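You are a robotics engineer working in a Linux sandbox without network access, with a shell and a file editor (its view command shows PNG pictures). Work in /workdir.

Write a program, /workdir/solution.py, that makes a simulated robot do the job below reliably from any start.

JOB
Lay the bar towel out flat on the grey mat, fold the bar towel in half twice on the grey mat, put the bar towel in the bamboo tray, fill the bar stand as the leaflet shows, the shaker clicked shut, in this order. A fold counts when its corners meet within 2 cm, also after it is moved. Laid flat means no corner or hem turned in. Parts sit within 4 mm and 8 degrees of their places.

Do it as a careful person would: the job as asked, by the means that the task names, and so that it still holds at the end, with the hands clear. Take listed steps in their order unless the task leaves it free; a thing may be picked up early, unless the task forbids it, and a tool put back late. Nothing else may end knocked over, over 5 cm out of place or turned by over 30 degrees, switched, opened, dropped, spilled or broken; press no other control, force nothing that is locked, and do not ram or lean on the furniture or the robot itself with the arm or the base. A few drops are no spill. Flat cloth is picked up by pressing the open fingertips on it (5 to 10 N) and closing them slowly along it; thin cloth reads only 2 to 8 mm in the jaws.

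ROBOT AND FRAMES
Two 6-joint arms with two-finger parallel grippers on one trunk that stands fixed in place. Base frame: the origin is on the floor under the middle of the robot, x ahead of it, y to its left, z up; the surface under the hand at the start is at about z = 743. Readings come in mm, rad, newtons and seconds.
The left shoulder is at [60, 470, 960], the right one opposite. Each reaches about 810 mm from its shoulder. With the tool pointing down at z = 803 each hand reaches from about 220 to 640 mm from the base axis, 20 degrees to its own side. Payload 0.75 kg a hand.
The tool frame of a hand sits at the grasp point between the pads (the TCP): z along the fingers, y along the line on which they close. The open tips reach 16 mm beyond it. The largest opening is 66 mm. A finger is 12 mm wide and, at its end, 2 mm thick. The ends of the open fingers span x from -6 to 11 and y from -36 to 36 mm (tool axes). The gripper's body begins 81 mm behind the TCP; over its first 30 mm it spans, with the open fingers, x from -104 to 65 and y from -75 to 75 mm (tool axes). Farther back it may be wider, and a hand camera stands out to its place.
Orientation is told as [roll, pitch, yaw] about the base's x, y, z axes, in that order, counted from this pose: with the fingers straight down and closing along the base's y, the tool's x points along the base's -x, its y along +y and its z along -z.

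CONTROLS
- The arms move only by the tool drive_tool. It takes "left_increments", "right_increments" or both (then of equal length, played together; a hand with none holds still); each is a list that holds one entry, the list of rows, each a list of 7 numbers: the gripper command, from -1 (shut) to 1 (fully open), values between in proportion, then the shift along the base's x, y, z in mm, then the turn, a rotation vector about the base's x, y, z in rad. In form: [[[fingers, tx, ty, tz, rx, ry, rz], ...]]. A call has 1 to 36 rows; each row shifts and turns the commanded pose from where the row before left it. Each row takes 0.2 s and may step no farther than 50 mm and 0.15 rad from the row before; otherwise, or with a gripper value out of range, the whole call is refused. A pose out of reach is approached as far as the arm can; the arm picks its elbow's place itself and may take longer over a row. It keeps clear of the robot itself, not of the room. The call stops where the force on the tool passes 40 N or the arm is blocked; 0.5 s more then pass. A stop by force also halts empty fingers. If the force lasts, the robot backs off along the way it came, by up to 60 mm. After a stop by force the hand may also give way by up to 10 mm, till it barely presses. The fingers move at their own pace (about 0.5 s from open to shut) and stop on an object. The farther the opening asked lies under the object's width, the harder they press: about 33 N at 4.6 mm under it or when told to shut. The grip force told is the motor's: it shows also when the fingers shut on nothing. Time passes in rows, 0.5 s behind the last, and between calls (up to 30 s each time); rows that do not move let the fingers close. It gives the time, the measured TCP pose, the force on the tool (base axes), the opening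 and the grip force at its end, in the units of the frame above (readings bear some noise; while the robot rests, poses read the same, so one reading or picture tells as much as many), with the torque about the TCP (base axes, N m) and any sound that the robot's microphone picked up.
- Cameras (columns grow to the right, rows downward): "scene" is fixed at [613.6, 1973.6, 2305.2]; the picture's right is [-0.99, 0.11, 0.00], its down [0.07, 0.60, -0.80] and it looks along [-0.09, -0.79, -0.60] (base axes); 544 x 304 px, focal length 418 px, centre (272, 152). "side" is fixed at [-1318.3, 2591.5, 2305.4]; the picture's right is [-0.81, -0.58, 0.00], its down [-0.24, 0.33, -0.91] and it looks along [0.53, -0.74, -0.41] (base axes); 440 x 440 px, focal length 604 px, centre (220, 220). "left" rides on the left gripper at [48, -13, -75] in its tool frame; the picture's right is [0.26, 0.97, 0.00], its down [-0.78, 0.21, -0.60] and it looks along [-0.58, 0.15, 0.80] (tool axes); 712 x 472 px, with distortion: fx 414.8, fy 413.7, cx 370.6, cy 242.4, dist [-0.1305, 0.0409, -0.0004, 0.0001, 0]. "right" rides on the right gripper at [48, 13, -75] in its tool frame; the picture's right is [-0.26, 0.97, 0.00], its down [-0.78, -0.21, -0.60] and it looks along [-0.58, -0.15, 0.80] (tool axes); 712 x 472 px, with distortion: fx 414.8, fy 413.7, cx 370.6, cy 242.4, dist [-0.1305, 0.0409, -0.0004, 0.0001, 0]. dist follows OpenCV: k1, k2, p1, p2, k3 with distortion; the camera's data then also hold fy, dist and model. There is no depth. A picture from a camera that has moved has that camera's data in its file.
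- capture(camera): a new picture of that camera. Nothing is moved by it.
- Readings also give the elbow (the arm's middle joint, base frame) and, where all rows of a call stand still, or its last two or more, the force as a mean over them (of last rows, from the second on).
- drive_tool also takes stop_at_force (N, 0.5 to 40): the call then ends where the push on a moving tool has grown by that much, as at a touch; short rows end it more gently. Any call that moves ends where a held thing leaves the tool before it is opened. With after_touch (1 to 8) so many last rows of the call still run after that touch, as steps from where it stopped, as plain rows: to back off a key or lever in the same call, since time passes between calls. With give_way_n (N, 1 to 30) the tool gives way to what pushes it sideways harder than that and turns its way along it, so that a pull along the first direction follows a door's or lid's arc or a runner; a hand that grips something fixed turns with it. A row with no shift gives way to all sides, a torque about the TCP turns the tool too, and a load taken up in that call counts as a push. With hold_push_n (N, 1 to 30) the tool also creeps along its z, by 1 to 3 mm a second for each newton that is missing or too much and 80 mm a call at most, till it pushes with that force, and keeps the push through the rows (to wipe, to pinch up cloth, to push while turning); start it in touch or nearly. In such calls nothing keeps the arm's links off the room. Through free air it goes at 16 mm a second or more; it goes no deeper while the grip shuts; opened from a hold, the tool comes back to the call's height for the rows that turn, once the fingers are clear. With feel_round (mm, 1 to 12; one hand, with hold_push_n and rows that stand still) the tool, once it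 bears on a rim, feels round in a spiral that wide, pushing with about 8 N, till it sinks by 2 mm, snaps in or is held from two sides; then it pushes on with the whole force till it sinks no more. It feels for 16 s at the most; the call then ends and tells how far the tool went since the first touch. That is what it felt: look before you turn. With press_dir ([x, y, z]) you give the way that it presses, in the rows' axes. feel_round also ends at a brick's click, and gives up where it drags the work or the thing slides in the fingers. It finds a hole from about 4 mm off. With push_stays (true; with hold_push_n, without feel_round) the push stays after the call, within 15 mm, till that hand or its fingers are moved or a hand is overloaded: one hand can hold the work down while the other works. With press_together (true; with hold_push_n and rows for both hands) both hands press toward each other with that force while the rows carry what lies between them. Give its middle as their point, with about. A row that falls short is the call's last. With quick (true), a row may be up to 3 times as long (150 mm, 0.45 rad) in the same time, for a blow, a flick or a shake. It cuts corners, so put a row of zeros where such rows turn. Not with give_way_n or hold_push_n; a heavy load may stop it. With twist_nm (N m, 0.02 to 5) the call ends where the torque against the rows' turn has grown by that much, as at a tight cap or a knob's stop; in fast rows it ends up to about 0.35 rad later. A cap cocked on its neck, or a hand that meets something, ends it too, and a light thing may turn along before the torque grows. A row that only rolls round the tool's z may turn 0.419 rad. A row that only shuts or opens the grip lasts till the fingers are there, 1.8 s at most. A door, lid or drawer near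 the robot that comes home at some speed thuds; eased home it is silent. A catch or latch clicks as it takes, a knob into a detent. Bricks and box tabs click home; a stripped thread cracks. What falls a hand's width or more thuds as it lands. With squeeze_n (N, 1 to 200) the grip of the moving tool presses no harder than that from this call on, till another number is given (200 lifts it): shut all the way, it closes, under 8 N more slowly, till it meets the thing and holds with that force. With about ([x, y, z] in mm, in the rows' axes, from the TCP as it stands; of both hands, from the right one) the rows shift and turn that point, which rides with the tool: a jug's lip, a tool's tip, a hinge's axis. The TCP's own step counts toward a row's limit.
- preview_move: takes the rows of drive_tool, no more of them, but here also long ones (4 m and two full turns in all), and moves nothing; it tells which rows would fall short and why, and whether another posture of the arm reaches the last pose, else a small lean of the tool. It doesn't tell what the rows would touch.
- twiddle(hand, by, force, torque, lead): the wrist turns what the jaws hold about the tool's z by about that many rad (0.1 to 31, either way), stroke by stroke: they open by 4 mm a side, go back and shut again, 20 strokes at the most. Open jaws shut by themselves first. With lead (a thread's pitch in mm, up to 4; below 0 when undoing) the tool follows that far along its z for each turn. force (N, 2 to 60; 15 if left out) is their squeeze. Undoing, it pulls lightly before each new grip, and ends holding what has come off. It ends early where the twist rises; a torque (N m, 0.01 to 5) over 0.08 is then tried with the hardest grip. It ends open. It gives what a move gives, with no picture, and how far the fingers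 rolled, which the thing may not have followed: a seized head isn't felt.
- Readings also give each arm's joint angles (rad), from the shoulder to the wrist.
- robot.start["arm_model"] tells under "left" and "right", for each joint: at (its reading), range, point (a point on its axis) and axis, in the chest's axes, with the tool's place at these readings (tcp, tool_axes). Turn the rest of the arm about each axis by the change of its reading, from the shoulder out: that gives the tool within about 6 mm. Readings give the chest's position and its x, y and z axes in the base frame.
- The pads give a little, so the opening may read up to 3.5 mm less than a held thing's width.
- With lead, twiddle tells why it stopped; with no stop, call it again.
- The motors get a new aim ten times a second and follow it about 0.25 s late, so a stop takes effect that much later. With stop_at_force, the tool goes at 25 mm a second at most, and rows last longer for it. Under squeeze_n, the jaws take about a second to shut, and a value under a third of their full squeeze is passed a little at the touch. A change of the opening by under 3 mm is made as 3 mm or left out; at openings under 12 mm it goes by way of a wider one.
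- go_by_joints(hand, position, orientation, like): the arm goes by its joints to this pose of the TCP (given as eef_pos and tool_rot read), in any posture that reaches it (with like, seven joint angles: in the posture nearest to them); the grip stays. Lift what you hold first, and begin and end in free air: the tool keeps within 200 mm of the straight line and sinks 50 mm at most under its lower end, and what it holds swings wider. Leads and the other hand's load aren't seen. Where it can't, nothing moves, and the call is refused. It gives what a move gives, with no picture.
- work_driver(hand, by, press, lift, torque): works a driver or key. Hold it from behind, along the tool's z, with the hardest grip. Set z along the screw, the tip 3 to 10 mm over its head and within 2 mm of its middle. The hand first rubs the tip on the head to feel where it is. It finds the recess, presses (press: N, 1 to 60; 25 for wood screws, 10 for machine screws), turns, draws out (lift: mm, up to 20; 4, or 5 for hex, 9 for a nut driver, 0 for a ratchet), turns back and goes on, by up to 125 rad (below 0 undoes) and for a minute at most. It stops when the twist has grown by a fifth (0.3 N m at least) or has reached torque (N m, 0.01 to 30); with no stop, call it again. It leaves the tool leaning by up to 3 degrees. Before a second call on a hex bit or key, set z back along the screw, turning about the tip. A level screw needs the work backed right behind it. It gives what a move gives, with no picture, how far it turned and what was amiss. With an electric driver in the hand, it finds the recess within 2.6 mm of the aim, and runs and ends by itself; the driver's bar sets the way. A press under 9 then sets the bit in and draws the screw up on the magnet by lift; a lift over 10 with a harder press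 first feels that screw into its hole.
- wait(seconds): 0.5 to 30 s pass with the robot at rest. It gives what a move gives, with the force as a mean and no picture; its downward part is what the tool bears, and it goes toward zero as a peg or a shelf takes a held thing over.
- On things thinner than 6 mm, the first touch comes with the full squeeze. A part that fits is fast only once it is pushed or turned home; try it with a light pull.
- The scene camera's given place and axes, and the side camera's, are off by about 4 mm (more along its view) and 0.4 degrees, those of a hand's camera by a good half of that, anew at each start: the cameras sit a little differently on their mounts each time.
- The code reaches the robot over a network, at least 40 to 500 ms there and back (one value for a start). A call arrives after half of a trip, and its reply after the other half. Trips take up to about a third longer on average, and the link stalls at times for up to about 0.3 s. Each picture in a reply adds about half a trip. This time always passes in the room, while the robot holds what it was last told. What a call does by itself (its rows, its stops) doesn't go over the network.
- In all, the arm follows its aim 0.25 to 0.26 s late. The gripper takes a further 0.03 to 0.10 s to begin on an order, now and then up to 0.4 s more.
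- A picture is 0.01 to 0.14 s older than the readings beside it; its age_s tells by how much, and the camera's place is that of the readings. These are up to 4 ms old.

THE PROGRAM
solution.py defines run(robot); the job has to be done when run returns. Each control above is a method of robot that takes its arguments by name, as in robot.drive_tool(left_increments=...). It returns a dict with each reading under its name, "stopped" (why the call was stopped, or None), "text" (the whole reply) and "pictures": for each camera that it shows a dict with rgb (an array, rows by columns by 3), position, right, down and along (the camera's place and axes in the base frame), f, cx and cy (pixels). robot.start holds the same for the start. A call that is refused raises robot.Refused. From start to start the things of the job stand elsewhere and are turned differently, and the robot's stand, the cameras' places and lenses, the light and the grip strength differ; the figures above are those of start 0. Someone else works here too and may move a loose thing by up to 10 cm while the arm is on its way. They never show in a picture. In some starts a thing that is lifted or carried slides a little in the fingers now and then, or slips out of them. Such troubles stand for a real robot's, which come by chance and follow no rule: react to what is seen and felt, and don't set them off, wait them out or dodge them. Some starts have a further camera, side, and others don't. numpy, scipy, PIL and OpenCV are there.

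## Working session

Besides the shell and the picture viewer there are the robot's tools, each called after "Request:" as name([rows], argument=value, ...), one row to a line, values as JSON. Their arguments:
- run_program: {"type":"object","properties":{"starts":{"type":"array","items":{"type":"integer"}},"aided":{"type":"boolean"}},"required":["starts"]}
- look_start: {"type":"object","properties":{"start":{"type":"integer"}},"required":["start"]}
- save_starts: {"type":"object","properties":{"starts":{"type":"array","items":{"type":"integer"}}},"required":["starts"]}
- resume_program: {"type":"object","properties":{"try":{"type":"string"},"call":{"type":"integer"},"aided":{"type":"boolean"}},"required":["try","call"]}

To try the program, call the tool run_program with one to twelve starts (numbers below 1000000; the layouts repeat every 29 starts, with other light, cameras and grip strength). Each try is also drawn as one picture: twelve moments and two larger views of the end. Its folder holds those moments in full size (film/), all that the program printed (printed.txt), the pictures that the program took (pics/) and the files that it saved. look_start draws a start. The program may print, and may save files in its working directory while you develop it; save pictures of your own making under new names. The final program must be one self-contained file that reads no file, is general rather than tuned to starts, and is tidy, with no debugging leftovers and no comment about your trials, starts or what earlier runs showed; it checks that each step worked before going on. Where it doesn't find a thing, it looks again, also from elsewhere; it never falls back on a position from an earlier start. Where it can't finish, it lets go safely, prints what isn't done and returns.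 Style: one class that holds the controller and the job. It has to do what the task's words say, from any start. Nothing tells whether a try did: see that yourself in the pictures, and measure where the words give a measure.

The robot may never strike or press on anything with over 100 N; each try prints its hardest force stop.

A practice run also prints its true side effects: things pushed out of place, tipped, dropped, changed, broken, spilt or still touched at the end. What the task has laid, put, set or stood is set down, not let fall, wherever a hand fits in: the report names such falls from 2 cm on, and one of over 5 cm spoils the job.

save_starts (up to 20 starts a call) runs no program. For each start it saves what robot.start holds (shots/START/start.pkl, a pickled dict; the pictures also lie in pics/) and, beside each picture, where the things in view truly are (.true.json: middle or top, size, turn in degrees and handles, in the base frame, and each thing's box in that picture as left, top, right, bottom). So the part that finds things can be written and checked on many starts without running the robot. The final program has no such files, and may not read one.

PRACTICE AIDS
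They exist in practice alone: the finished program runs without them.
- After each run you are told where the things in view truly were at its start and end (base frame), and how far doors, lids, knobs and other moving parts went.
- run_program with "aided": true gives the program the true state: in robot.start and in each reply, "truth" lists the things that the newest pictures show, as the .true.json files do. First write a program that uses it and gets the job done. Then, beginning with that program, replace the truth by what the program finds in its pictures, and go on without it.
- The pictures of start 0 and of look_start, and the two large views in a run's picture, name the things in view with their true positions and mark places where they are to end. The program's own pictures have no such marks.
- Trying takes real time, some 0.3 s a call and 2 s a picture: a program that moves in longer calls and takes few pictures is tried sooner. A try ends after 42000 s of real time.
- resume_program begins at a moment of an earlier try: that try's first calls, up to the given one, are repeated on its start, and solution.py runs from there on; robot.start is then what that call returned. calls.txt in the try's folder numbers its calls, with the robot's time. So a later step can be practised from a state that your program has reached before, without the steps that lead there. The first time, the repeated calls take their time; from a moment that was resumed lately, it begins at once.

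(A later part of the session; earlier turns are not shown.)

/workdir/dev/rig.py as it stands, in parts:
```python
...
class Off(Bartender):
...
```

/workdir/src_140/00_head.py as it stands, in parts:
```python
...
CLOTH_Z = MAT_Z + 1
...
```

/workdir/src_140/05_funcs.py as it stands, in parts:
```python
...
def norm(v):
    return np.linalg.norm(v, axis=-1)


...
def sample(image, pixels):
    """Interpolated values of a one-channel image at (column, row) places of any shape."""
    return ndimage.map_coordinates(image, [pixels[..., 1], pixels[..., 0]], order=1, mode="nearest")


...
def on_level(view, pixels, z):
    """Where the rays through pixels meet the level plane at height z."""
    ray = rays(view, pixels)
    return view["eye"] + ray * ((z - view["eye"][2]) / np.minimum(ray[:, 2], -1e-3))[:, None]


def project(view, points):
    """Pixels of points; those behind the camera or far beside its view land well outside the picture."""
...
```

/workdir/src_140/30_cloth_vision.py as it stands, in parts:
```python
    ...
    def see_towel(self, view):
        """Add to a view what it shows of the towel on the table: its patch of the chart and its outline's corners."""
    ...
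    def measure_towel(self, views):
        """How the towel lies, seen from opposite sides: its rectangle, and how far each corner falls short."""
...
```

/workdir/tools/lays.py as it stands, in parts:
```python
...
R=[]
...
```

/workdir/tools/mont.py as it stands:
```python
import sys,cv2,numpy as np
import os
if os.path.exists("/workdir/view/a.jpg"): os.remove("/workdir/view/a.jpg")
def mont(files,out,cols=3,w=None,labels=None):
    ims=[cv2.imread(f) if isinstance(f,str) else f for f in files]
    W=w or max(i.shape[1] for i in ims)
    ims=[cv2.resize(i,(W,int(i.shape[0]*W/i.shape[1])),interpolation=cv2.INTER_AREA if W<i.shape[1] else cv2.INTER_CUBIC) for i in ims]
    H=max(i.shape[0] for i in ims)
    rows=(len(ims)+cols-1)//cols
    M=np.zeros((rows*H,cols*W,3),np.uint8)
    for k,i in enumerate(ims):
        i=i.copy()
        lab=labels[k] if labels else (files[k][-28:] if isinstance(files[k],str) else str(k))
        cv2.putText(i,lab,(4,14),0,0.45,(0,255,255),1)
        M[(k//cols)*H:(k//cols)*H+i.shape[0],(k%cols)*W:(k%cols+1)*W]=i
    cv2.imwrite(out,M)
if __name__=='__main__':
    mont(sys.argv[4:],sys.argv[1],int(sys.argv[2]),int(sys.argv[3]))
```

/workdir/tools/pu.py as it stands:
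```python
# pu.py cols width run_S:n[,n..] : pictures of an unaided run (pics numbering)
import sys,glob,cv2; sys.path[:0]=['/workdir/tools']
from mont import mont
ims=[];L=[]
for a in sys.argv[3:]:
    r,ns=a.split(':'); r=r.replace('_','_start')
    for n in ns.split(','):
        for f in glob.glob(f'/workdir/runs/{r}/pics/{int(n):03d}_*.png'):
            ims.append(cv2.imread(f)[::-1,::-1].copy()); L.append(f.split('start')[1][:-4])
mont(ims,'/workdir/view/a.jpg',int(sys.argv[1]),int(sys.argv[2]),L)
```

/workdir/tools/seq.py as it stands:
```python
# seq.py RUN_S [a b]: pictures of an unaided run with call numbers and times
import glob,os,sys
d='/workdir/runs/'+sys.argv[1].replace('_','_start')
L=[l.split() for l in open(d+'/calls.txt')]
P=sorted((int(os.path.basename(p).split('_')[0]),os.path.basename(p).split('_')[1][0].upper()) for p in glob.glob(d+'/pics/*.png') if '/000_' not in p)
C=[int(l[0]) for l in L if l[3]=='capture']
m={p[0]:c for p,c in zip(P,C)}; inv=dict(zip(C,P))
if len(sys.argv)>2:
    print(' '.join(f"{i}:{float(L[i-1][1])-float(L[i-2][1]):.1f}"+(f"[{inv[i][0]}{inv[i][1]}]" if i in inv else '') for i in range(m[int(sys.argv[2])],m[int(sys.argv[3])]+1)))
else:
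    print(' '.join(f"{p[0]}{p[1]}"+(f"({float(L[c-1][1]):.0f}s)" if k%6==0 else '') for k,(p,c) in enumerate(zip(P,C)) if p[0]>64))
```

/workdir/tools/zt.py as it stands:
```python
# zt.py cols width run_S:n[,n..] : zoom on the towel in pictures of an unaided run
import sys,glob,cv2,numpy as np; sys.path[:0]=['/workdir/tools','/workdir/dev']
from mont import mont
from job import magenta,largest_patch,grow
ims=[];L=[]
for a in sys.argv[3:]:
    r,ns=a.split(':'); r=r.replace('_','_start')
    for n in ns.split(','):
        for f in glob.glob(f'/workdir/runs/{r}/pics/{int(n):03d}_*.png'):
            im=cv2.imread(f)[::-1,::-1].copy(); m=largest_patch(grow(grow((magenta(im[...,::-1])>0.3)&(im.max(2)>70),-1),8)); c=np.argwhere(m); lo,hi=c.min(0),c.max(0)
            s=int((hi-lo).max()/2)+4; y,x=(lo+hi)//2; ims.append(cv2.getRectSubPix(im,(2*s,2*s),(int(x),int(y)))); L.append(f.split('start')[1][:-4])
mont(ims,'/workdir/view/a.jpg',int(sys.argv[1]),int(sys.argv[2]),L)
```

```bash
cd /workdir
cp -r src src_140; python3 - <<'EOF'
import pickle,numpy as np
O=pickle.load(open('/workdir/data/gape4.pkl','rb'))
d=np.array([o['tray']['D'] for o in O]); dm=np.array([o['mat']['D'] for o in O]); F=np.array([min(o['flat']) for o in O]); off=np.array([o['off'] for o in O])
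for lo,hi in((-200,37),(37,50),(50,62),(62,74),(74,200)):
    print((lo,hi),' | '.join(' '.join('%d'%x for x in sorted(d[(F>=lo)&(F<hi)&(off>=a)&(off<b)])[::-1][:14]) for a,b in((0,9),(9,11),(11,13),(13,30))))
print(sorted(np.maximum(d,dm)[off>=11].round()))
EOF
sed -n 1,180p src/20_calib.py | grep -n "def " ; grep -n "def look\b" -A22 src/10_arm.py src/20_calib.py; grep -n "def place_view" -A12 src/*.py
```

```text
(-200, 37) 27 15 | 18 6 | 30 27 14 12 | 34 25 25 22 12
(37, 50) 23 12 12 |  | 13 | 
(50, 62) 24 8 7 5 | 18 14 9 5 | 27 14 13 | 22
(62, 74) 36 23 19 16 14 14 13 12 12 11 10 8 7 | 15 10 10 7 7 5 | 12 | 15 11 9
(74, 200) 42 25 20 20 18 18 17 17 16 16 16 16 15 15 | 15 10 9 | 13 | 
[np.float64(9.0), np.float64(11.0), np.float64(12.0), np.float64(12.0), np.float64(14.0), np.float64(14.0), np.float64(15.0), np.float64(16.0), np.float64(16.0), np.float64(18.0), np.float64(22.0), np.float64(24.0), np.float64(26.0), np.float64(26.0), np.float64(27.0), np.float64(28.0), np.float64(31.0), np.float64(33.0), np.float64(37.0)]
4:    def look(self, hand):
11:    def place_view(self, view, error=None):
17:    def viewing_pose(self, hand, target, rotation, distance, row=-0.15):
23:    def crests(strength, normals, where):
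32:    def mat_marks(self, view):
59:    def mat_lines(self, view):
73:    def find_mat(self, views):
86:    def fit_mount(self, hand, views):
97:        def camera(change):
112:    def fit_arms(self, views):
116:        def adopt(values):
122:        def misses(values):
147:    def resting_pose(self, hand):
150:    def calibrate(self):
src/20_calib.py:4:    def look(self, hand):
src/20_calib.py-5-        """A picture from a hand's camera, with the camera's corrected place."""
src/20_calib.py-6-        view = dict(self.robot.capture(camera=hand)["pictures"][hand])
src/20_calib.py-7-        view.update(hand=hand, joints=self.joints(hand), gap=self.gap(hand))
src/20_calib.py-8-        view["torque"] = self.weight_torque(hand, view["joints"])
src/20_calib.py-9-        return self.place_view(view)
src/20_calib.py-10-
src/20_calib.py-11-    def place_view(self, view, error=None):
src/20_calib.py-12-        position, rotation = view["tool"] = self.true_pose(view["hand"], view["joints"], error, view["torque"])
src/20_calib.py-13-        eye, axes = self.mount[view["hand"]]
src/20_calib.py-14-        view.update(eye=position + rotation @ eye, axes=rotation @ axes)
src/20_calib.py-15-        return view
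src/20_calib.py-16-
src/20_calib.py-17-    def viewing_pose(self, hand, target, rotation, distance, row=-0.15):
src/20_calib.py-18-        """The pose in which a camera has the target before it; row shifts the target down the picture."""
src/20_calib.py-19-        eye, axes = self.mount[hand]
src/20_calib.py-20-        return target - rotation @ (eye + axes @ unit([0.0, row, 1.0]) * distance), rotation
src/20_calib.py-21-
src/20_calib.py-22-    @staticmethod
src/20_calib.py-23-    def crests(strength, normals, where):
src/20_calib.py-24-        """Sub-pixel places and normals of the pixels at which strength peaks across its normal."""
src/20_calib.py-25-        rows, columns = np.nonzero(where)
src/20_calib.py-26-        pixels, normal, middle = np.c_[columns, rows].astype(float), normals[where], strength[where]
src/20_calib.py:11:    def place_view(self, view, error=None):
src/20_calib.py-12-        position, rotation = view["tool"] = self.true_pose(view["hand"], view["joints"], error, view["torque"])
src/20_calib.py-13-        eye, axes = self.mount[view["hand"]]
src/20_calib.py-14-        view.update(eye=position + rotation @ eye, axes=rotation @ axes)
src/20_calib.py-15-        return view
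src/20_calib.py-16-
src/20_calib.py-17-    def viewing_pose(self, hand, target, rotation, distance, row=-0.15):
src/20_calib.py-18-        """The pose in which a camera has the target before it; row shifts the target down the picture."""
src/20_calib.py-19-        eye, axes = self.mount[hand]
src/20_calib.py-20-        return target - rotation @ (eye + axes @ unit([0.0, row, 1.0]) * distance), rotation
src/20_calib.py-21-
src/20_calib.py-22-    @staticmethod
src/20_calib.py-23-    def crests(strength, normals, where):
```

```bash
cd /workdir && cat > tools/gape5.py <<'EOF'
# dark gap at the corner in the last mat view of the unaided tries (nominal camera pose)
import sys,json; sys.path[:0]=['/workdir/dev','/workdir/tools']
from rig import *
from mont import mont
b=Off('/workdir/runs/127_start52'); b.say=lambda *a:0
def nom(f):
    v={k:np.array(x) if isinstance(x,list) else x for k,x in json.load(open(f[:-4]+'.json')).items()}
    v.update(rgb=cv2.imread(f)[...,::-1].copy(),hand='left',eye=v['position'],axes=np.c_[v['right'],v['down'],v['along']]); return v
O=[]
for run in sys.argv[1:]:
  for d in sorted(glob.glob(f'/workdir/runs/{run}_start*')):
    P=sorted((int(os.path.basename(p).split('_')[0]),os.path.basename(p).split('_')[1][0],p) for p in glob.glob(d+'/pics/*.png') if '/000_' not in p)
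    f=[a[2] for a,c in zip(P,P[1:]) if a[1]=='l' and c[1]=='r' and c[0]==a[0]+1][-1]
    v=b.see_towel(nom(f)); t=b.measure_towel([v,v])
    if t is None or t['size'].max()>240: continue
    pts=t['corner']+np.dstack(np.mgrid[-140:15,-60:12])@t['axes'].T[:2]
    red=sample(v['rgb'][...,0].astype(np.float32),project(v,pts)); u=project(v,t['corner']+[-12,-8,4]).round().astype(int)
    O.append(dict(name=d[14:].replace('start',''),red=red,a=(red[115:,20:]<0.6*np.median(red[20:130,:35])).sum(),crop=v['rgb'][u[1]-22:u[1]+22,u[0]-28:u[0]+28][::-1,::-1,::-1].copy()))
O.sort(key=lambda o:-o['a']); pickle.dump(O,open('/workdir/data/gape5.pkl','wb'))
print(len(O),[(o['name'],int(o['a'])) for o in O[:24]])
mont([o['crop'] for o in O[:16]],'/workdir/view/a.jpg',8,200,['%s %d'%(o['name'],o['a']) for o in O[:16]])
EOF
python3 tools/gape5.py 122 125 128 133 134 135 140
```

```text
81 [('135_322', 327), ('133_295', 297), ('134_302', 250), ('140_327', 240), ('140_334', 196), ('125_290', 186), ('128_318', 171), ('134_338', 165), ('134_341', 165), ('125_21', 152), ('134_339', 137), ('140_332', 130), ('140_348', 124), ('122_240', 118), ('134_303', 94), ('125_25', 92), ('133_300', 92), ('125_28', 87), ('122_242', 85), ('122_241', 81), ('133_298', 81), ('140_328', 81), ('140_333', 80), ('135_324', 74)]
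```

View /workdir/view/a.jpg

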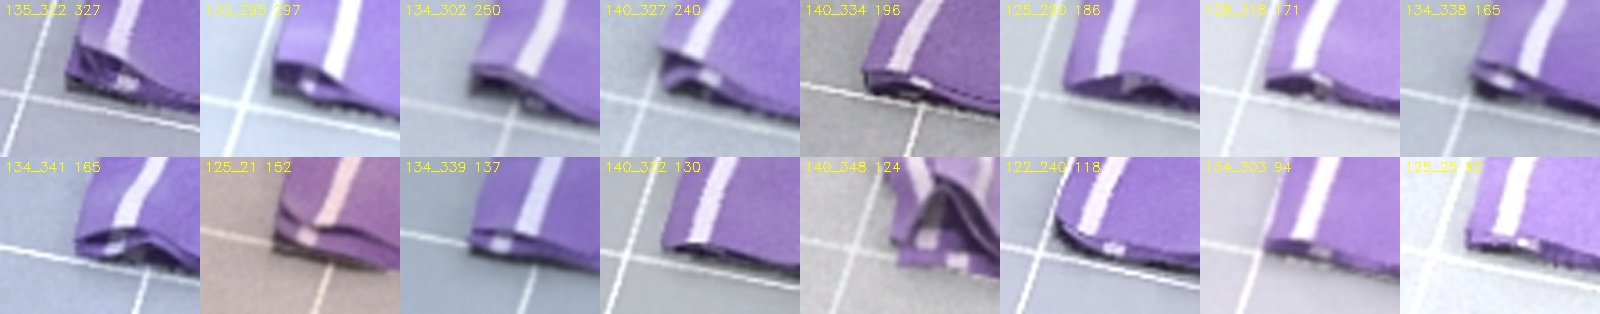

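```bash
cd /workdir; cat > tools/gape6.py <<'EOF'
# corner scores at the last flat inspection of the unaided tries (nominal camera pose)
import sys,json; sys.path[:0]=['/workdir/dev','/workdir/tools']
from rig import *
from mont import mont
b=Off('/workdir/runs/127_start52'); b.say=lambda *a:0
def nom(f):
    v={k:np.array(x) if isinstance(x,list) else x for k,x in json.load(open(f[:-4]+'.json')).items()}
    v.update(rgb=cv2.imread(f)[...,::-1].copy(),hand=f[:-4].split('_')[-1],eye=v['position'],axes=np.c_[v['right'],v['down'],v['along']]); return v
O=[]
for run in sys.argv[1:]:
  for d in sorted(glob.glob(f'/workdir/runs/{run}_start*')):
    P=sorted((int(os.path.basename(p).split('_')[0]),os.path.basename(p).split('_')[1][0],p) for p in glob.glob(d+'/pics/*.png') if '/000_' not in p)
    M=[i for i,(a,c) in enumerate(zip(P,P[1:])) if a[1]=='l' and c[1]=='r' and c[0]==a[0]+1 and a[0]>70]; i=M[-2]
    if ''.join(p[1] for p in P[i+2:i+6])!='lrlr': print('skip',d); continue
    S=[];C=[]
    for p in P[i+2:i+6]:
        v=b.see_towel(nom(p[2])); place=on_level(v,[[v['cx'],v['cy']-0.15*v['f']]],CLOTH_Z)[0]
        c=max((c for c in v['corners'] if norm(c['point']-place)<80),key=lambda c:30*c['score']-norm(c['point']-place),default=dict(score=-1,point=place)); S.append(round(100*c['score']))
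        u=project(v,c['point']); C.append(cv2.getRectSubPix(v['rgb'],(130,110),(float(u[0]),float(u[1]+15)))[::-1,::-1,::-1])
    O.append(dict(name=d[14:].replace('start',''),S=S,n=len(M)-2,crop=np.hstack(C)))
O.sort(key=lambda o:min(o['S'])); pickle.dump(O,open('/workdir/data/gape6.pkl','wb'))
for k,o in enumerate(O):
    if k<20 or o['name'] in('122_246','125_21','140_327','140_348'): print(k,o['name'],o['S'],o['n'])
mont([o['crop'] for o in O[:18]],'/workdir/view/a.jpg',3,560,['%s %s'%(o['name'],o['S']) for o in O[:18]])
EOF
python3 tools/gape6.py 122 125 128 133 134 135 140
```

```text
skip /workdir/runs/125_start23
0 134_302 [-34, 84, 87, 82] 2
1 125_25 [-30, 84, 85, 86] 1
2 122_246 [69, -3, 83, 83] 4
3 135_322 [-2, 68, 84, 74] 3
4 122_243 [86, 5, 81, 76] 1
5 140_327 [7, 85, 85, 67] 3
6 125_22 [10, 84, 85, 84] 1
7 122_247 [19, 87, 80, 79] 1
8 133_295 [31, 78, 87, 71] 5
9 134_304 [31, 80, 86, 82] 19
10 140_331 [33, 81, 83, 87] 3
11 133_299 [85, 39, 80, 80] 1
12 134_339 [42, 85, 80, 88] 8
13 125_20 [75, 85, 46, 83] 2
14 134_303 [82, 46, 85, 85] 1
15 125_21 [51, 69, 78, 82] 1
16 140_348 [82, 83, 51, 83] 21
17 140_334 [86, 71, 81, 53] 1
18 122_236 [83, 54, 80, 80] 1
19 128_316 [80, 55, 80, 77] 1
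```

View /workdir/view/a.jpg

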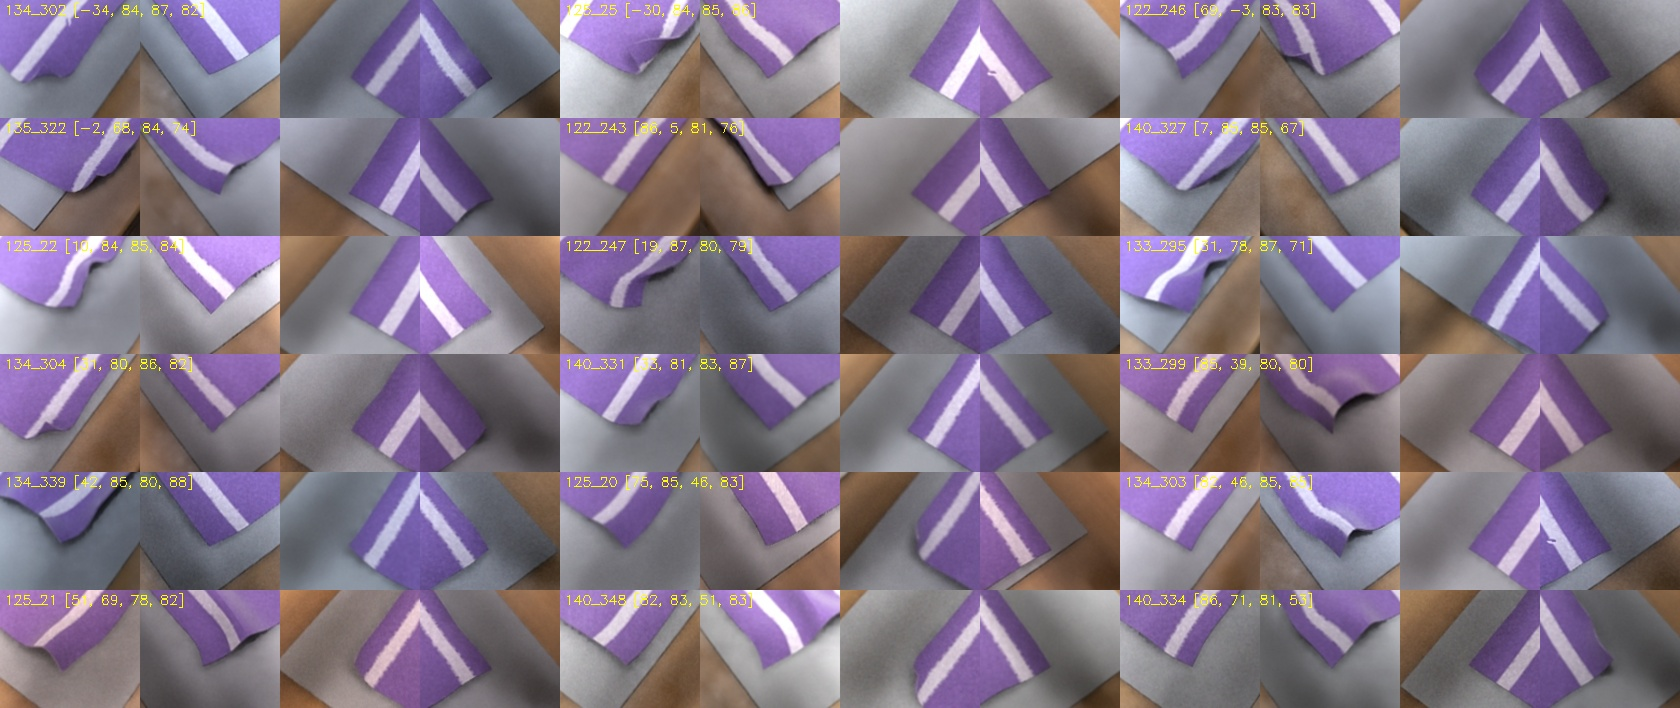

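```bash
cd /workdir && python3 - <<'EOF'
import pickle,numpy as np
O=pickle.load(open('/workdir/data/gape4.pkl','rb')); R={r['d'][14:].replace('start',''):r for r in pickle.load(open('/workdir/data/gape.pkl','rb'))}
print('corner heights when flat (nl fl fr nr), scores (nl nr fl fr)')
for o in O:
    z=o['Tflat'][:,2]
    if z.max()>5 or o['tray']['D']>20.5: print('%-8s'%o['name'],'d%2d/%2d'%(o['mat']['D'],o['tray']['D']),z.astype(int),o['idx'],o['flat'],int(o['off']),'lays',o['lays'],'call',R[o['name']]['nflat'])
EOF
cat dev/tip.py dev/lays.py
```

```text
corner heights when flat (nl fl fr nr), scores (nl nr fl fr)
119_211  d43/42 [1 1 1 1] [1, 0, 3, 2] [81, 75, 83, 81] 8 lays 1 call 174
090_96   d31/36 [2 1 1 2] [1, 0, 3, 2] [84, 68, 87, 81] 6 lays 1 call 121
090_87   d36/34 [16  1  1  3] [1, 0, 3, 2] [25, 86, 82, 83] 13 lays 2 call 213
092_124  d30/30 [ 6  1 21  9] [0, 1, 2, 3] [79, 23, 87, 72] 11 lays 2 call 412
123_246  d20/27 [17  6 12  7] [3, 2, 1, 0] [56, 81, 83, 64] 11 lays 2 call 251
097_128  d30/27 [1 1 4 3] [1, 0, 3, 2] [31, 84, 81, 78] 6 lays 1 call 194
123_264  d25/27 [ 1  1  1 18] [0, 1, 2, 3] [71, -100, 79, 81] 12 lays 4 call 249
101_182  d20/25 [1 8 7 9] [2, 3, 0, 1] [82, 35, 79, 86] 15 lays 2 call 302
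098_148  d25/25 [18  1  1  2] [1, 0, 3, 2] [-25, 87, 83, 73] 13 lays 5 call 270
097_129  d31/25 [1 1 1 0] [0, 1, 2, 3] [81, 87, 80, 80] 6 lays 3 call 311
119_208  d 8/24 [4 1 1 7] [3, 2, 1, 0] [60, 61, 77, 79] 8 lays 4 call 239
097_131  d21/23 [1 1 3 8] [1, 0, 3, 2] [83, 73, 77, 42] 7 lays 3 call 333
090_101  d24/23 [ 8 10  1  7] [0, 1, 2, 3] [69, 88, 78, 79] 8 lays 1 call 121
123_262  d24/22 [10  1 15  1] [1, 0, 3, 2] [26, 85, 81, 72] 13 lays 2 call 376
097_146  d15/22 [ 3  1  1 13] [1, 0, 3, 2] [85, 58, 87, 81] 13 lays 1 call 122
081_72   d15/20 [1 1 6 3] [0, 1, 2, 3] [81, 86, 80, 83] 6 lays 1 call 121
089_76   d12/19 [4 1 1 6] [0, 1, 2, 3] [83, 79, 64, 83] 4 lays 4 call 314
090_99   d20/18 [11  4  1  1] [3, 2, 1, 0] [80, 79, 82, 87] 6 lays 1 call 152
092_106  d22/18 [8 3 1 1] [1, 0, 3, 2] [7, 80, 88, 84] 9 lays 1 call 121
089_92   d14/17 [2 1 1 6] [1, 0, 3, 2] [83, 86, 83, 82] 5 lays 3 call 400
101_159  d18/16 [1 1 1 6] [3, 2, 1, 0] [81, 82, 84, 86] 4 lays 2 call 209
081_71   d12/16 [ 1  3  1 13] [0, 1, 2, 3] [74, 88, 85, 76] 5 lays 1 call 294
123_251  d19/16 [7 1 1 1] [0, 1, 2, 3] [77, 85, 85, 84] 4 lays 2 call 191
121_222  d17/16 [1 6 3 2] [1, 0, 3, 2] [86, 84, 80, 84] 6 lays 1 call 121
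119_212  d32/15 [11  1 23 13] [1, 0, 3, 2] [72, 74, 80, 65] 13 lays 6 call 335
119_209  d17/15 [ 4  1  1 11] [1, 0, 3, 2] [80, 70, 83, 80] 10 lays 1 call 123
101_174  d15/14 [12  2  1  1] [0, 1, 2, 3] [28, 79, 83, 79] 11 lays 1 call 181
101_180  d17/14 [ 2 10  1  1] [0, 1, 2, 3] [72, 83, 72, 80] 5 lays 2 call 152
119_206  d 8/12 [8 4 1 7] [1, 0, 3, 2] [82, 63, 85, 81] 6 lays 3 call 216
089_75   d11/12 [11  1  1  1] [1, 0, 3, 2] [-20, 72, 81, 83] 12 lays 1 call 129
089_93   d 9/12 [ 1  2 13  1] [3, 2, 1, 0] [31, 52, 80, 47] 13 lays 3 call 325
124_275  d17/11 [1 1 5 6] [2, 3, 0, 1] [87, 72, 88, 85] 6 lays 4 call 736
097_134  d 9/11 [ 1 13  4 -2] [2, 3, 0, 1] [78, 70, 75, 84] 16 lays 7 call 346
092_122  d12/11 [9 4 1 1] [3, 2, 1, 0] [83, 76, 83, 84] 5 lays 1 call 196
092_118  d12/10 [ 1  1 10  1] [1, 0, 3, 2] [87, 84, 81, 86] 7 lays 3 call 317
121_220  d17/10 [8 1 1 2] [1, 0, 3, 2] [78, 65, 87, 77] 9 lays 1 call 122
090_97   d 6/10 [7 1 1 1] [1, 0, 3, 2] [76, 62, 85, 82] 7 lays 1 call 123
121_215  d13/10 [ 5  1 11  1] [1, 0, 3, 2] [84, 76, 81, 88] 4 lays 1 call 176
119_207  d15/10 [ 1  1  1 13] [1, 0, 3, 2] [82, 73, 86, 79] 10 lays 1 call 122
121_218  d 9/10 [5 9 1 1] [3, 2, 1, 0] [85, 82, 82, 87] 8 lays 1 call 177
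124_269  d10/ 9 [8 1 1 9] [2, 3, 0, 1] [81, 55, 89, 83] 10 lays 3 call 258
101_189  d 8/ 9 [12  6  2  1] [0, 1, 2, 3] [64, 81, 82, 75] 13 lays 2 call 171
090_102  d 7/ 9 [ 1 14  3  1] [3, 2, 1, 0] [79, 82, 77, 82] 10 lays 1 call 493
121_234  d12/ 9 [6 1 2 1] [1, 0, 3, 2] [86, 83, 83, 84] 2 lays 1 call 121
127_52   d10/ 8 [1 1 1 6] [0, 1, 2, 3] [54, 77, 79, 84] 8 lays 2 call 154
123_263  d14/ 7 [ 1 12  1  2] [0, 1, 2, 3] [84, 79, 82, 85] 3 lays 2 call 167
124_271  d 9/ 7 [ 3 12  1  1] [3, 2, 1, 0] [76, 76, 81, 85] 7 lays 1 call 178
101_192  d11/ 7 [7 1 2 2] [0, 1, 2, 3] [86, 84, 89, 78] 7 lays 2 call 168
097_132  d14/ 7 [5 1 1 6] [1, 0, 3, 2] [87, 79, 84, 81] 5 lays 1 call 140
090_88   d 7/ 7 [6 1 1 3] [1, 0, 3, 2] [76, 78, 82, 79] 6 lays 0 call 127
127_110  d 7/ 7 [2 1 1 7] [1, 0, 3, 2] [81, 86, 85, 80] 3 lays 1 call 123
101_158  d12/ 7 [2 8 7 1] [3, 2, 1, 0] [87, 82, 79, 87] 8 lays 2 call 267
119_205  d16/ 6 [11  1  1 13] [1, 0, 3, 2] [71, 8, 85, 88] 10 lays 1 call 137
089_94   d10/ 6 [8 1 1 3] [3, 2, 1, 0] [86, 83, 78, 81] 5 lays 2 call 259
119_213  d 9/ 5 [4 3 2 8] [1, 0, 3, 2] [88, 61, 83, 80] 10 lays 1 call 121
081_59   d 5/ 4 [1 7 1 1] [1, 0, 3, 2] [84, 83, 84, 84] 5 lays 1 call 165
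import sys; sys.path.insert(0,'/workdir/dev')
from ex import *
import job
V=eval(open('/workdir/dev/variants.txt').read())
def ep(point,inward,rotation,roll,opening):
    rolled=turn(roll*np.cross(inward,UP))@rotation
    tip=at_height(point,MAT_Z)+max(opening,10)/2*(abs(roll)*UP-inward)
    return tip-rolled@lowest_tip(-rotation[2,0]),rolled
def take(b,hand,c,inset=16,bite=26,prof=None,skew0=0):
    point=c['point']+inset*c['long']+bite*c['short']; along,inward=c['long'],c['short']
    if prof is None: op=slow_closing(bite+11); rl=2/np.maximum(op,14)
    else: op,rl=np.array([prof[0]]*5+list(prof)).T
    sg=np.sign(np.cross(along,inward)[2])
    ch=sorted((abs(l)+4*abs(s),s+sg*skew0,l) for s in np.linspace(-.3,.3,5) for l in np.linspace(-.5,.9,29))
    path=b.first_clear(hand,([ep(point,turn(s*UP)@inward,attitude(bearing(along)+s,l),r,w) for w,r in zip(op,rl)] for _,s,l in ch),(-10,70),op[0]-10)
    b.come_down({hand:path[0]},op[0]); t0=b.tip(hand)-c['point']
    b.look(hand); b.close_on_cloth([hand],increments(path),op[1:])
    b.look(hand); T=b.corners(); p,R=b.pose(hand); i=norm(T-p).argmin()
    b.say('TIP',hand,'c%d'%i,'in',t0@along,((T[i]-p)@R).round(),b.gap(hand),'lean',R[:,2]@along)
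    b.glide({hand:[(p+20*inward+30*UP,R),(p-5*inward-18*UP,R)]},20); b.say('gap',b.gap(hand))
    b.let_go([hand])
    c=b.inspect_corner(hand,c['point']-10*inward); T=b.corners(); b.say('AFTER',c['score'],T[i,2]-743,463.6-norm((T[i]-T[i-2])[:2]))
def main(b):
    b.mark=lambda n:0; b.opening={'left':66,'right':0}
    b.look('left'); T=b.corners(); i=T[:,1].argmax()
    c=b.inspect_corner('left',T[i]); b.say('before',c['score'],T[i,2]-743,V[runno()])
    take(b,'left',c,**V[runno()])
run=go(main,lambda r:sorted(glob.glob('/workdir/runs/09[27]_start%s/state_*_cal.pkl'%os.getcwd().split('start')[1]))[0])
import sys; sys.path.insert(0,'/workdir/dev')
from ex import *
import job
job.TOWEL_TRIES=1; job.SPREAD_TRIES=8
def main(b):
    flat=b.lies_flat; n=[0]
    def lf(*a):
        n[0]+=1; return flat(*a) and n[0]>=2
    b.lies_flat=lf; st=b.state; b.state=lambda:{k:v for k,v in st().items() if not callable(v)}
    b.calibrate(); b.say(b.survey_bar()); b.find_tray(); b.mark('cal')
    try: b.put_towel_away(); b.say('DONE')
    except Trouble as e: b.say('TOWEL FAILED',e)
run=go(main)
```

```bash
cd /workdir; python3 tools/zt.py 6 320 140_327:180 140_328:169 140_329:136 140_330:139 140_331:194 140_332:231 140_333:579 140_334:142 140_335:137 140_336:135 140_348:981 140_349:166 && cp view/a.jpg view/b.jpg && python3 - <<'EOF'
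import sys,pickle; sys.path[:0]=['/workdir/tools']
from mont import mont
O=sorted([o for o in pickle.load(open('/workdir/data/gape6.pkl','rb')) if o['name'][:3]=='140'],key=lambda o:o['name'])
mont([o['crop'] for o in O],'/workdir/view/a.jpg',2,880,['%s %s'%(o['name'],o['S']) for o in O])
EOF
python3 tools/seq.py 140_334 | cut -c200-800; python3 tools/seq.py 140_332 | cut -c1-1100
```

```text
) 242L 245L 247L 249L 251L 266R(434s) 267L 287L 289L 291L 306R 307L(478s) 322L 324L 340R 341L 367L 369L(565s) 384R 385L 403L 406L 408L 410L(619s) 412L 414L 416L 431R 432L 450L(670s) 452L 454L 469R 470L 488L 491L(713s)
66R 70L 73L 75L 78L 81L(121s) 83L 86L 88L 91R 93L 94R(163s) 97R 99R 115L 124L 126L 142R(261s) 144R 159L 160R 162L 164R 167L(307s) 169R 171L 180R 194L 195R 198L(360s) 200R 202L 204R 206L 215R 230L(422s) 231R 233L 235R 237L 239R 265L(516s) 269L 277L 278R 281R 284R 294R(582s) 297R 299R 302L 304L 306L 308L(613s) 311L 313L 315L 317L 320L 322L(666s) 336R 337L 356L 358L 360L 375R(751s) 376L 391L 393L 407R 408L 434L(849s) 436L 451R 452L 470L 473L 475L(913s) 477L 479L 481L 483L 500R 501L(972s) 519L 521L 524L 538R 539L 556L(1059s)
```

View /workdir/view/b.jpg

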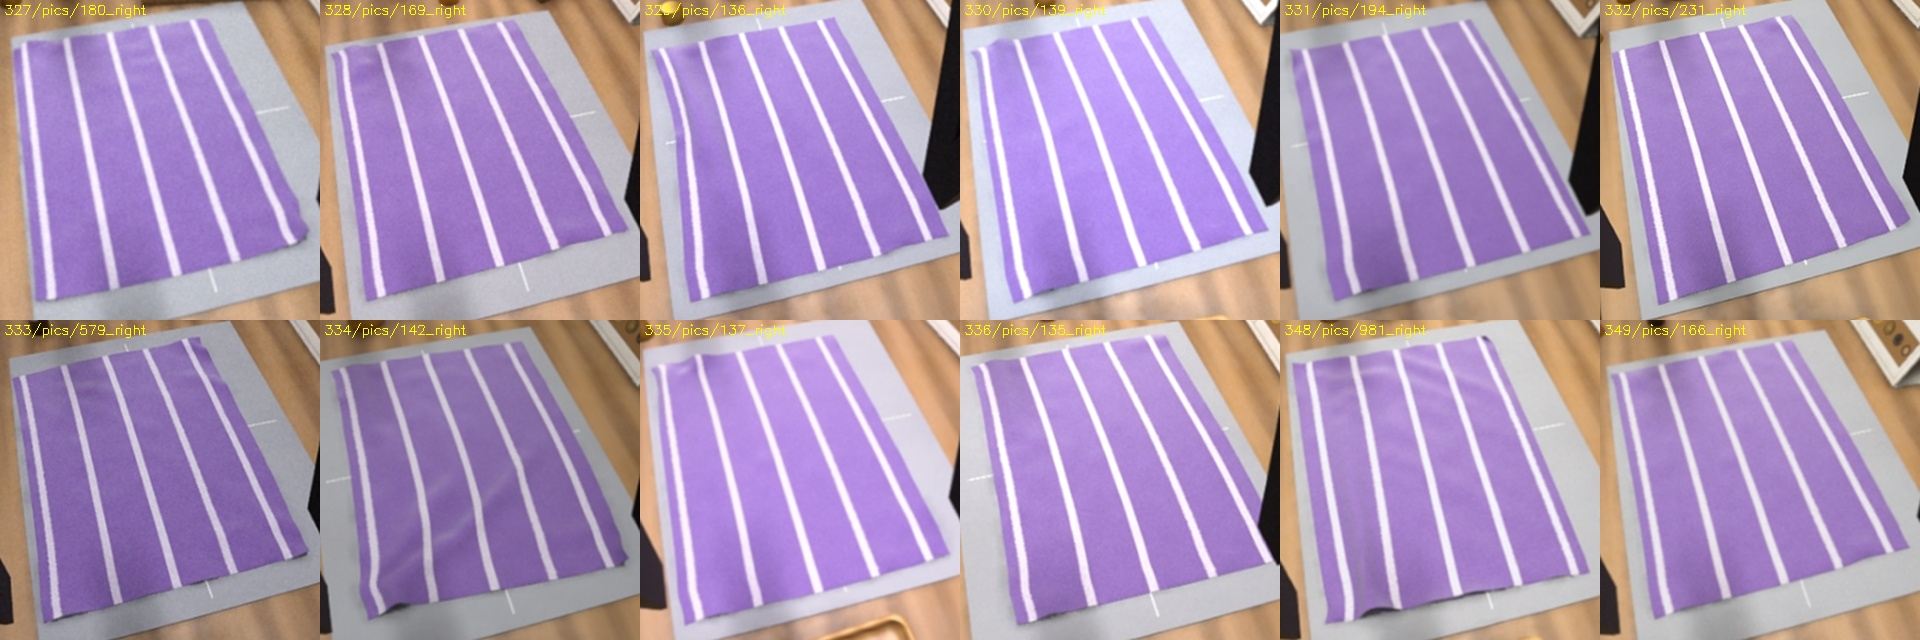

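View /workdir/view/a.jpg

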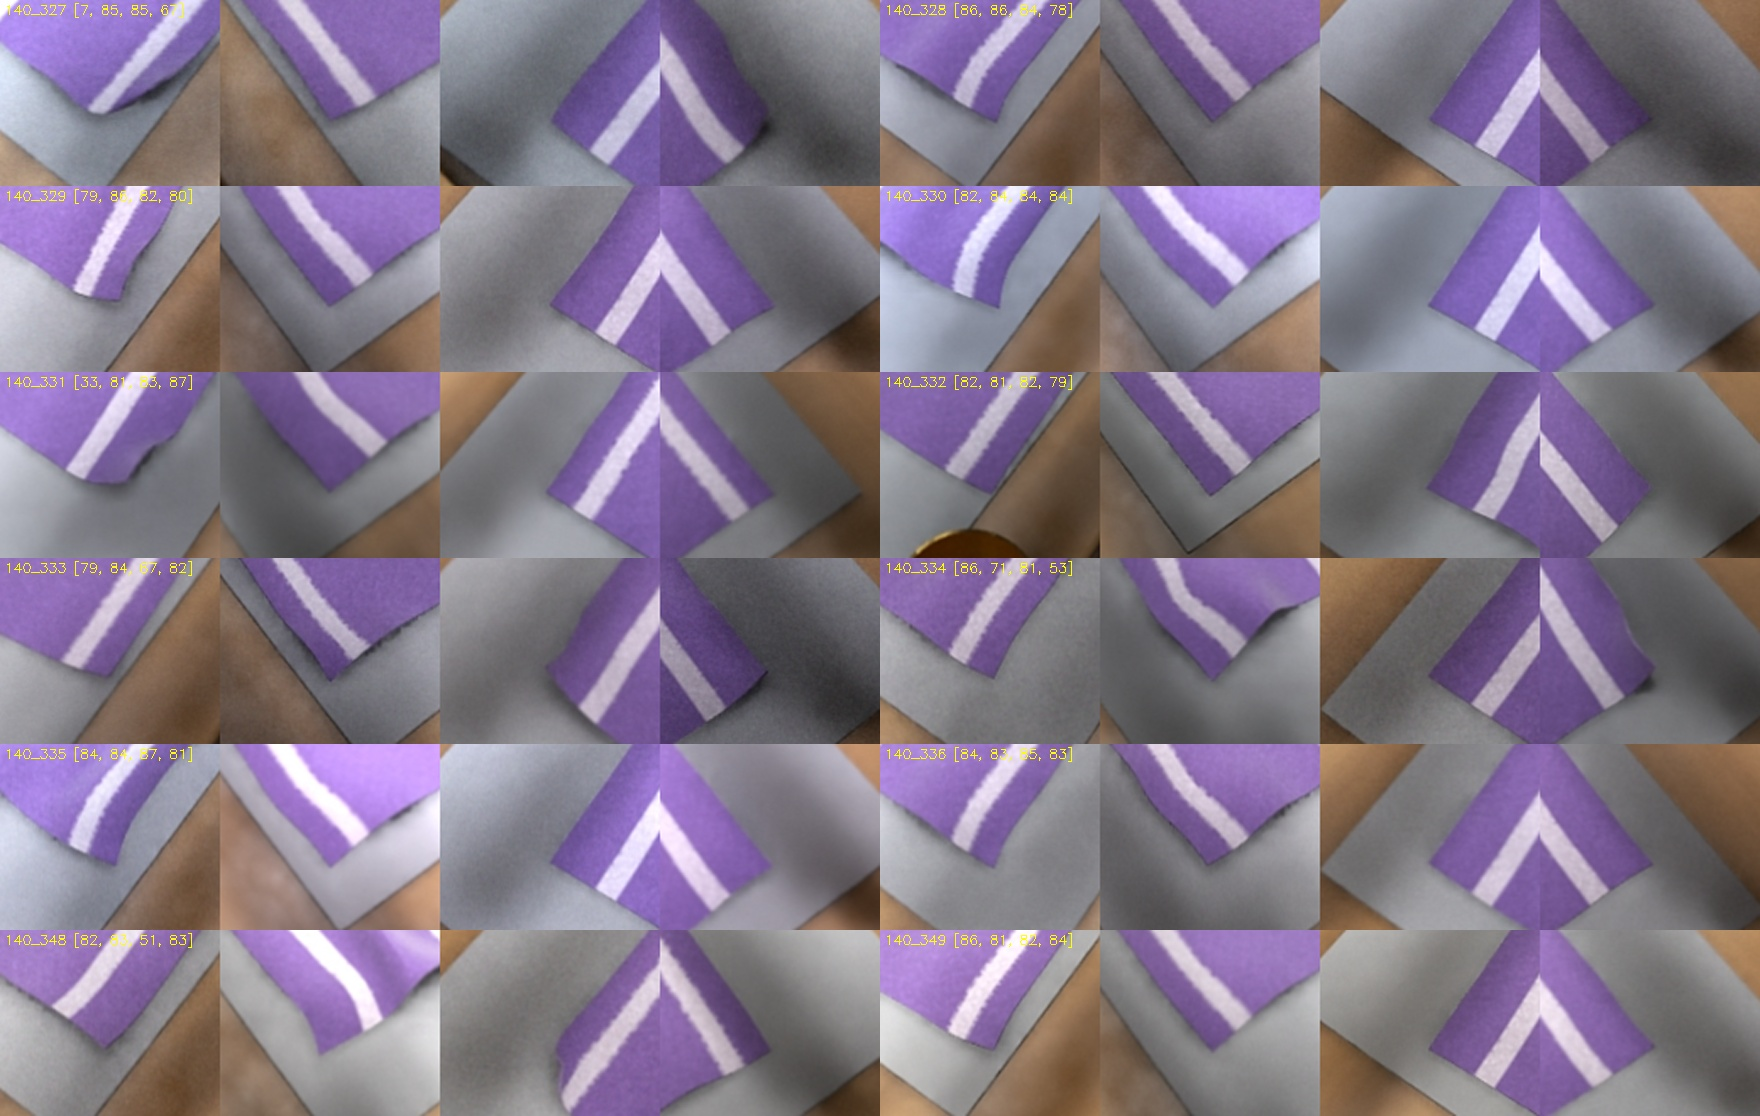

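```bash
cd /workdir; python3 tools/seq.py 140_334 217 242; echo; python3 tools/seq.py 140_327 314 332; echo; python3 tools/seq.py 140_327 560 575; echo; python3 tools/seq.py 140_348 | tail -c 90; L=$(for s in 327 328 329 330 331 332 333 334 335 336 348 349; do echo -n "140_$s:$(ls runs/140_start$s/pics/*.png | sed 's/.*\///;s/_.*//' | sort -n | tail -1) "; done); python3 tools/pu.py 4 470 $L && cp view/a.jpg view/b.jpg; python3 tools/pu.py 4 470 140_334:217,240 140_327:264,330
```

```text
183:0.1[217L] 184:3.4 185:0.1[219L] 186:1.8 187:0.1[221L] 188:2.8 189:0.1[223L] 190:16.3 191:0.0[226L] 192:1.7 193:0.1[228L] 194:1.1 195:1.4 196:0.7 197:0.8 198:0.8 199:0.8 200:1.3 201:1.8 202:0.8 203:0.9 204:2.9 205:0.1[240L] 206:3.5 207:0.1[242L]

273:0.1[314L] 274:1.1 275:1.8 276:0.8 277:0.8 278:0.8 279:0.9 280:0.7 281:0.9 282:1.8 283:1.6 284:2.6 285:0.8 286:0.8 287:3.8 288:0.1[330L] 289:3.7 290:0.1[332L]

511:0.3[560L] 512:1.0 513:0.8 514:0.8 515:0.8 516:0.8 517:1.0 518:1.6 519:2.5 520:4.4 521:0.8 522:3.2 523:0.1[573L] 524:3.6 525:0.1[575L]

13L 1215L 1217L(2178s) 1219L 1233R 1234L 1253L 1255L 1257L(2232s) 1271R 1272L 1291L 1293L
```

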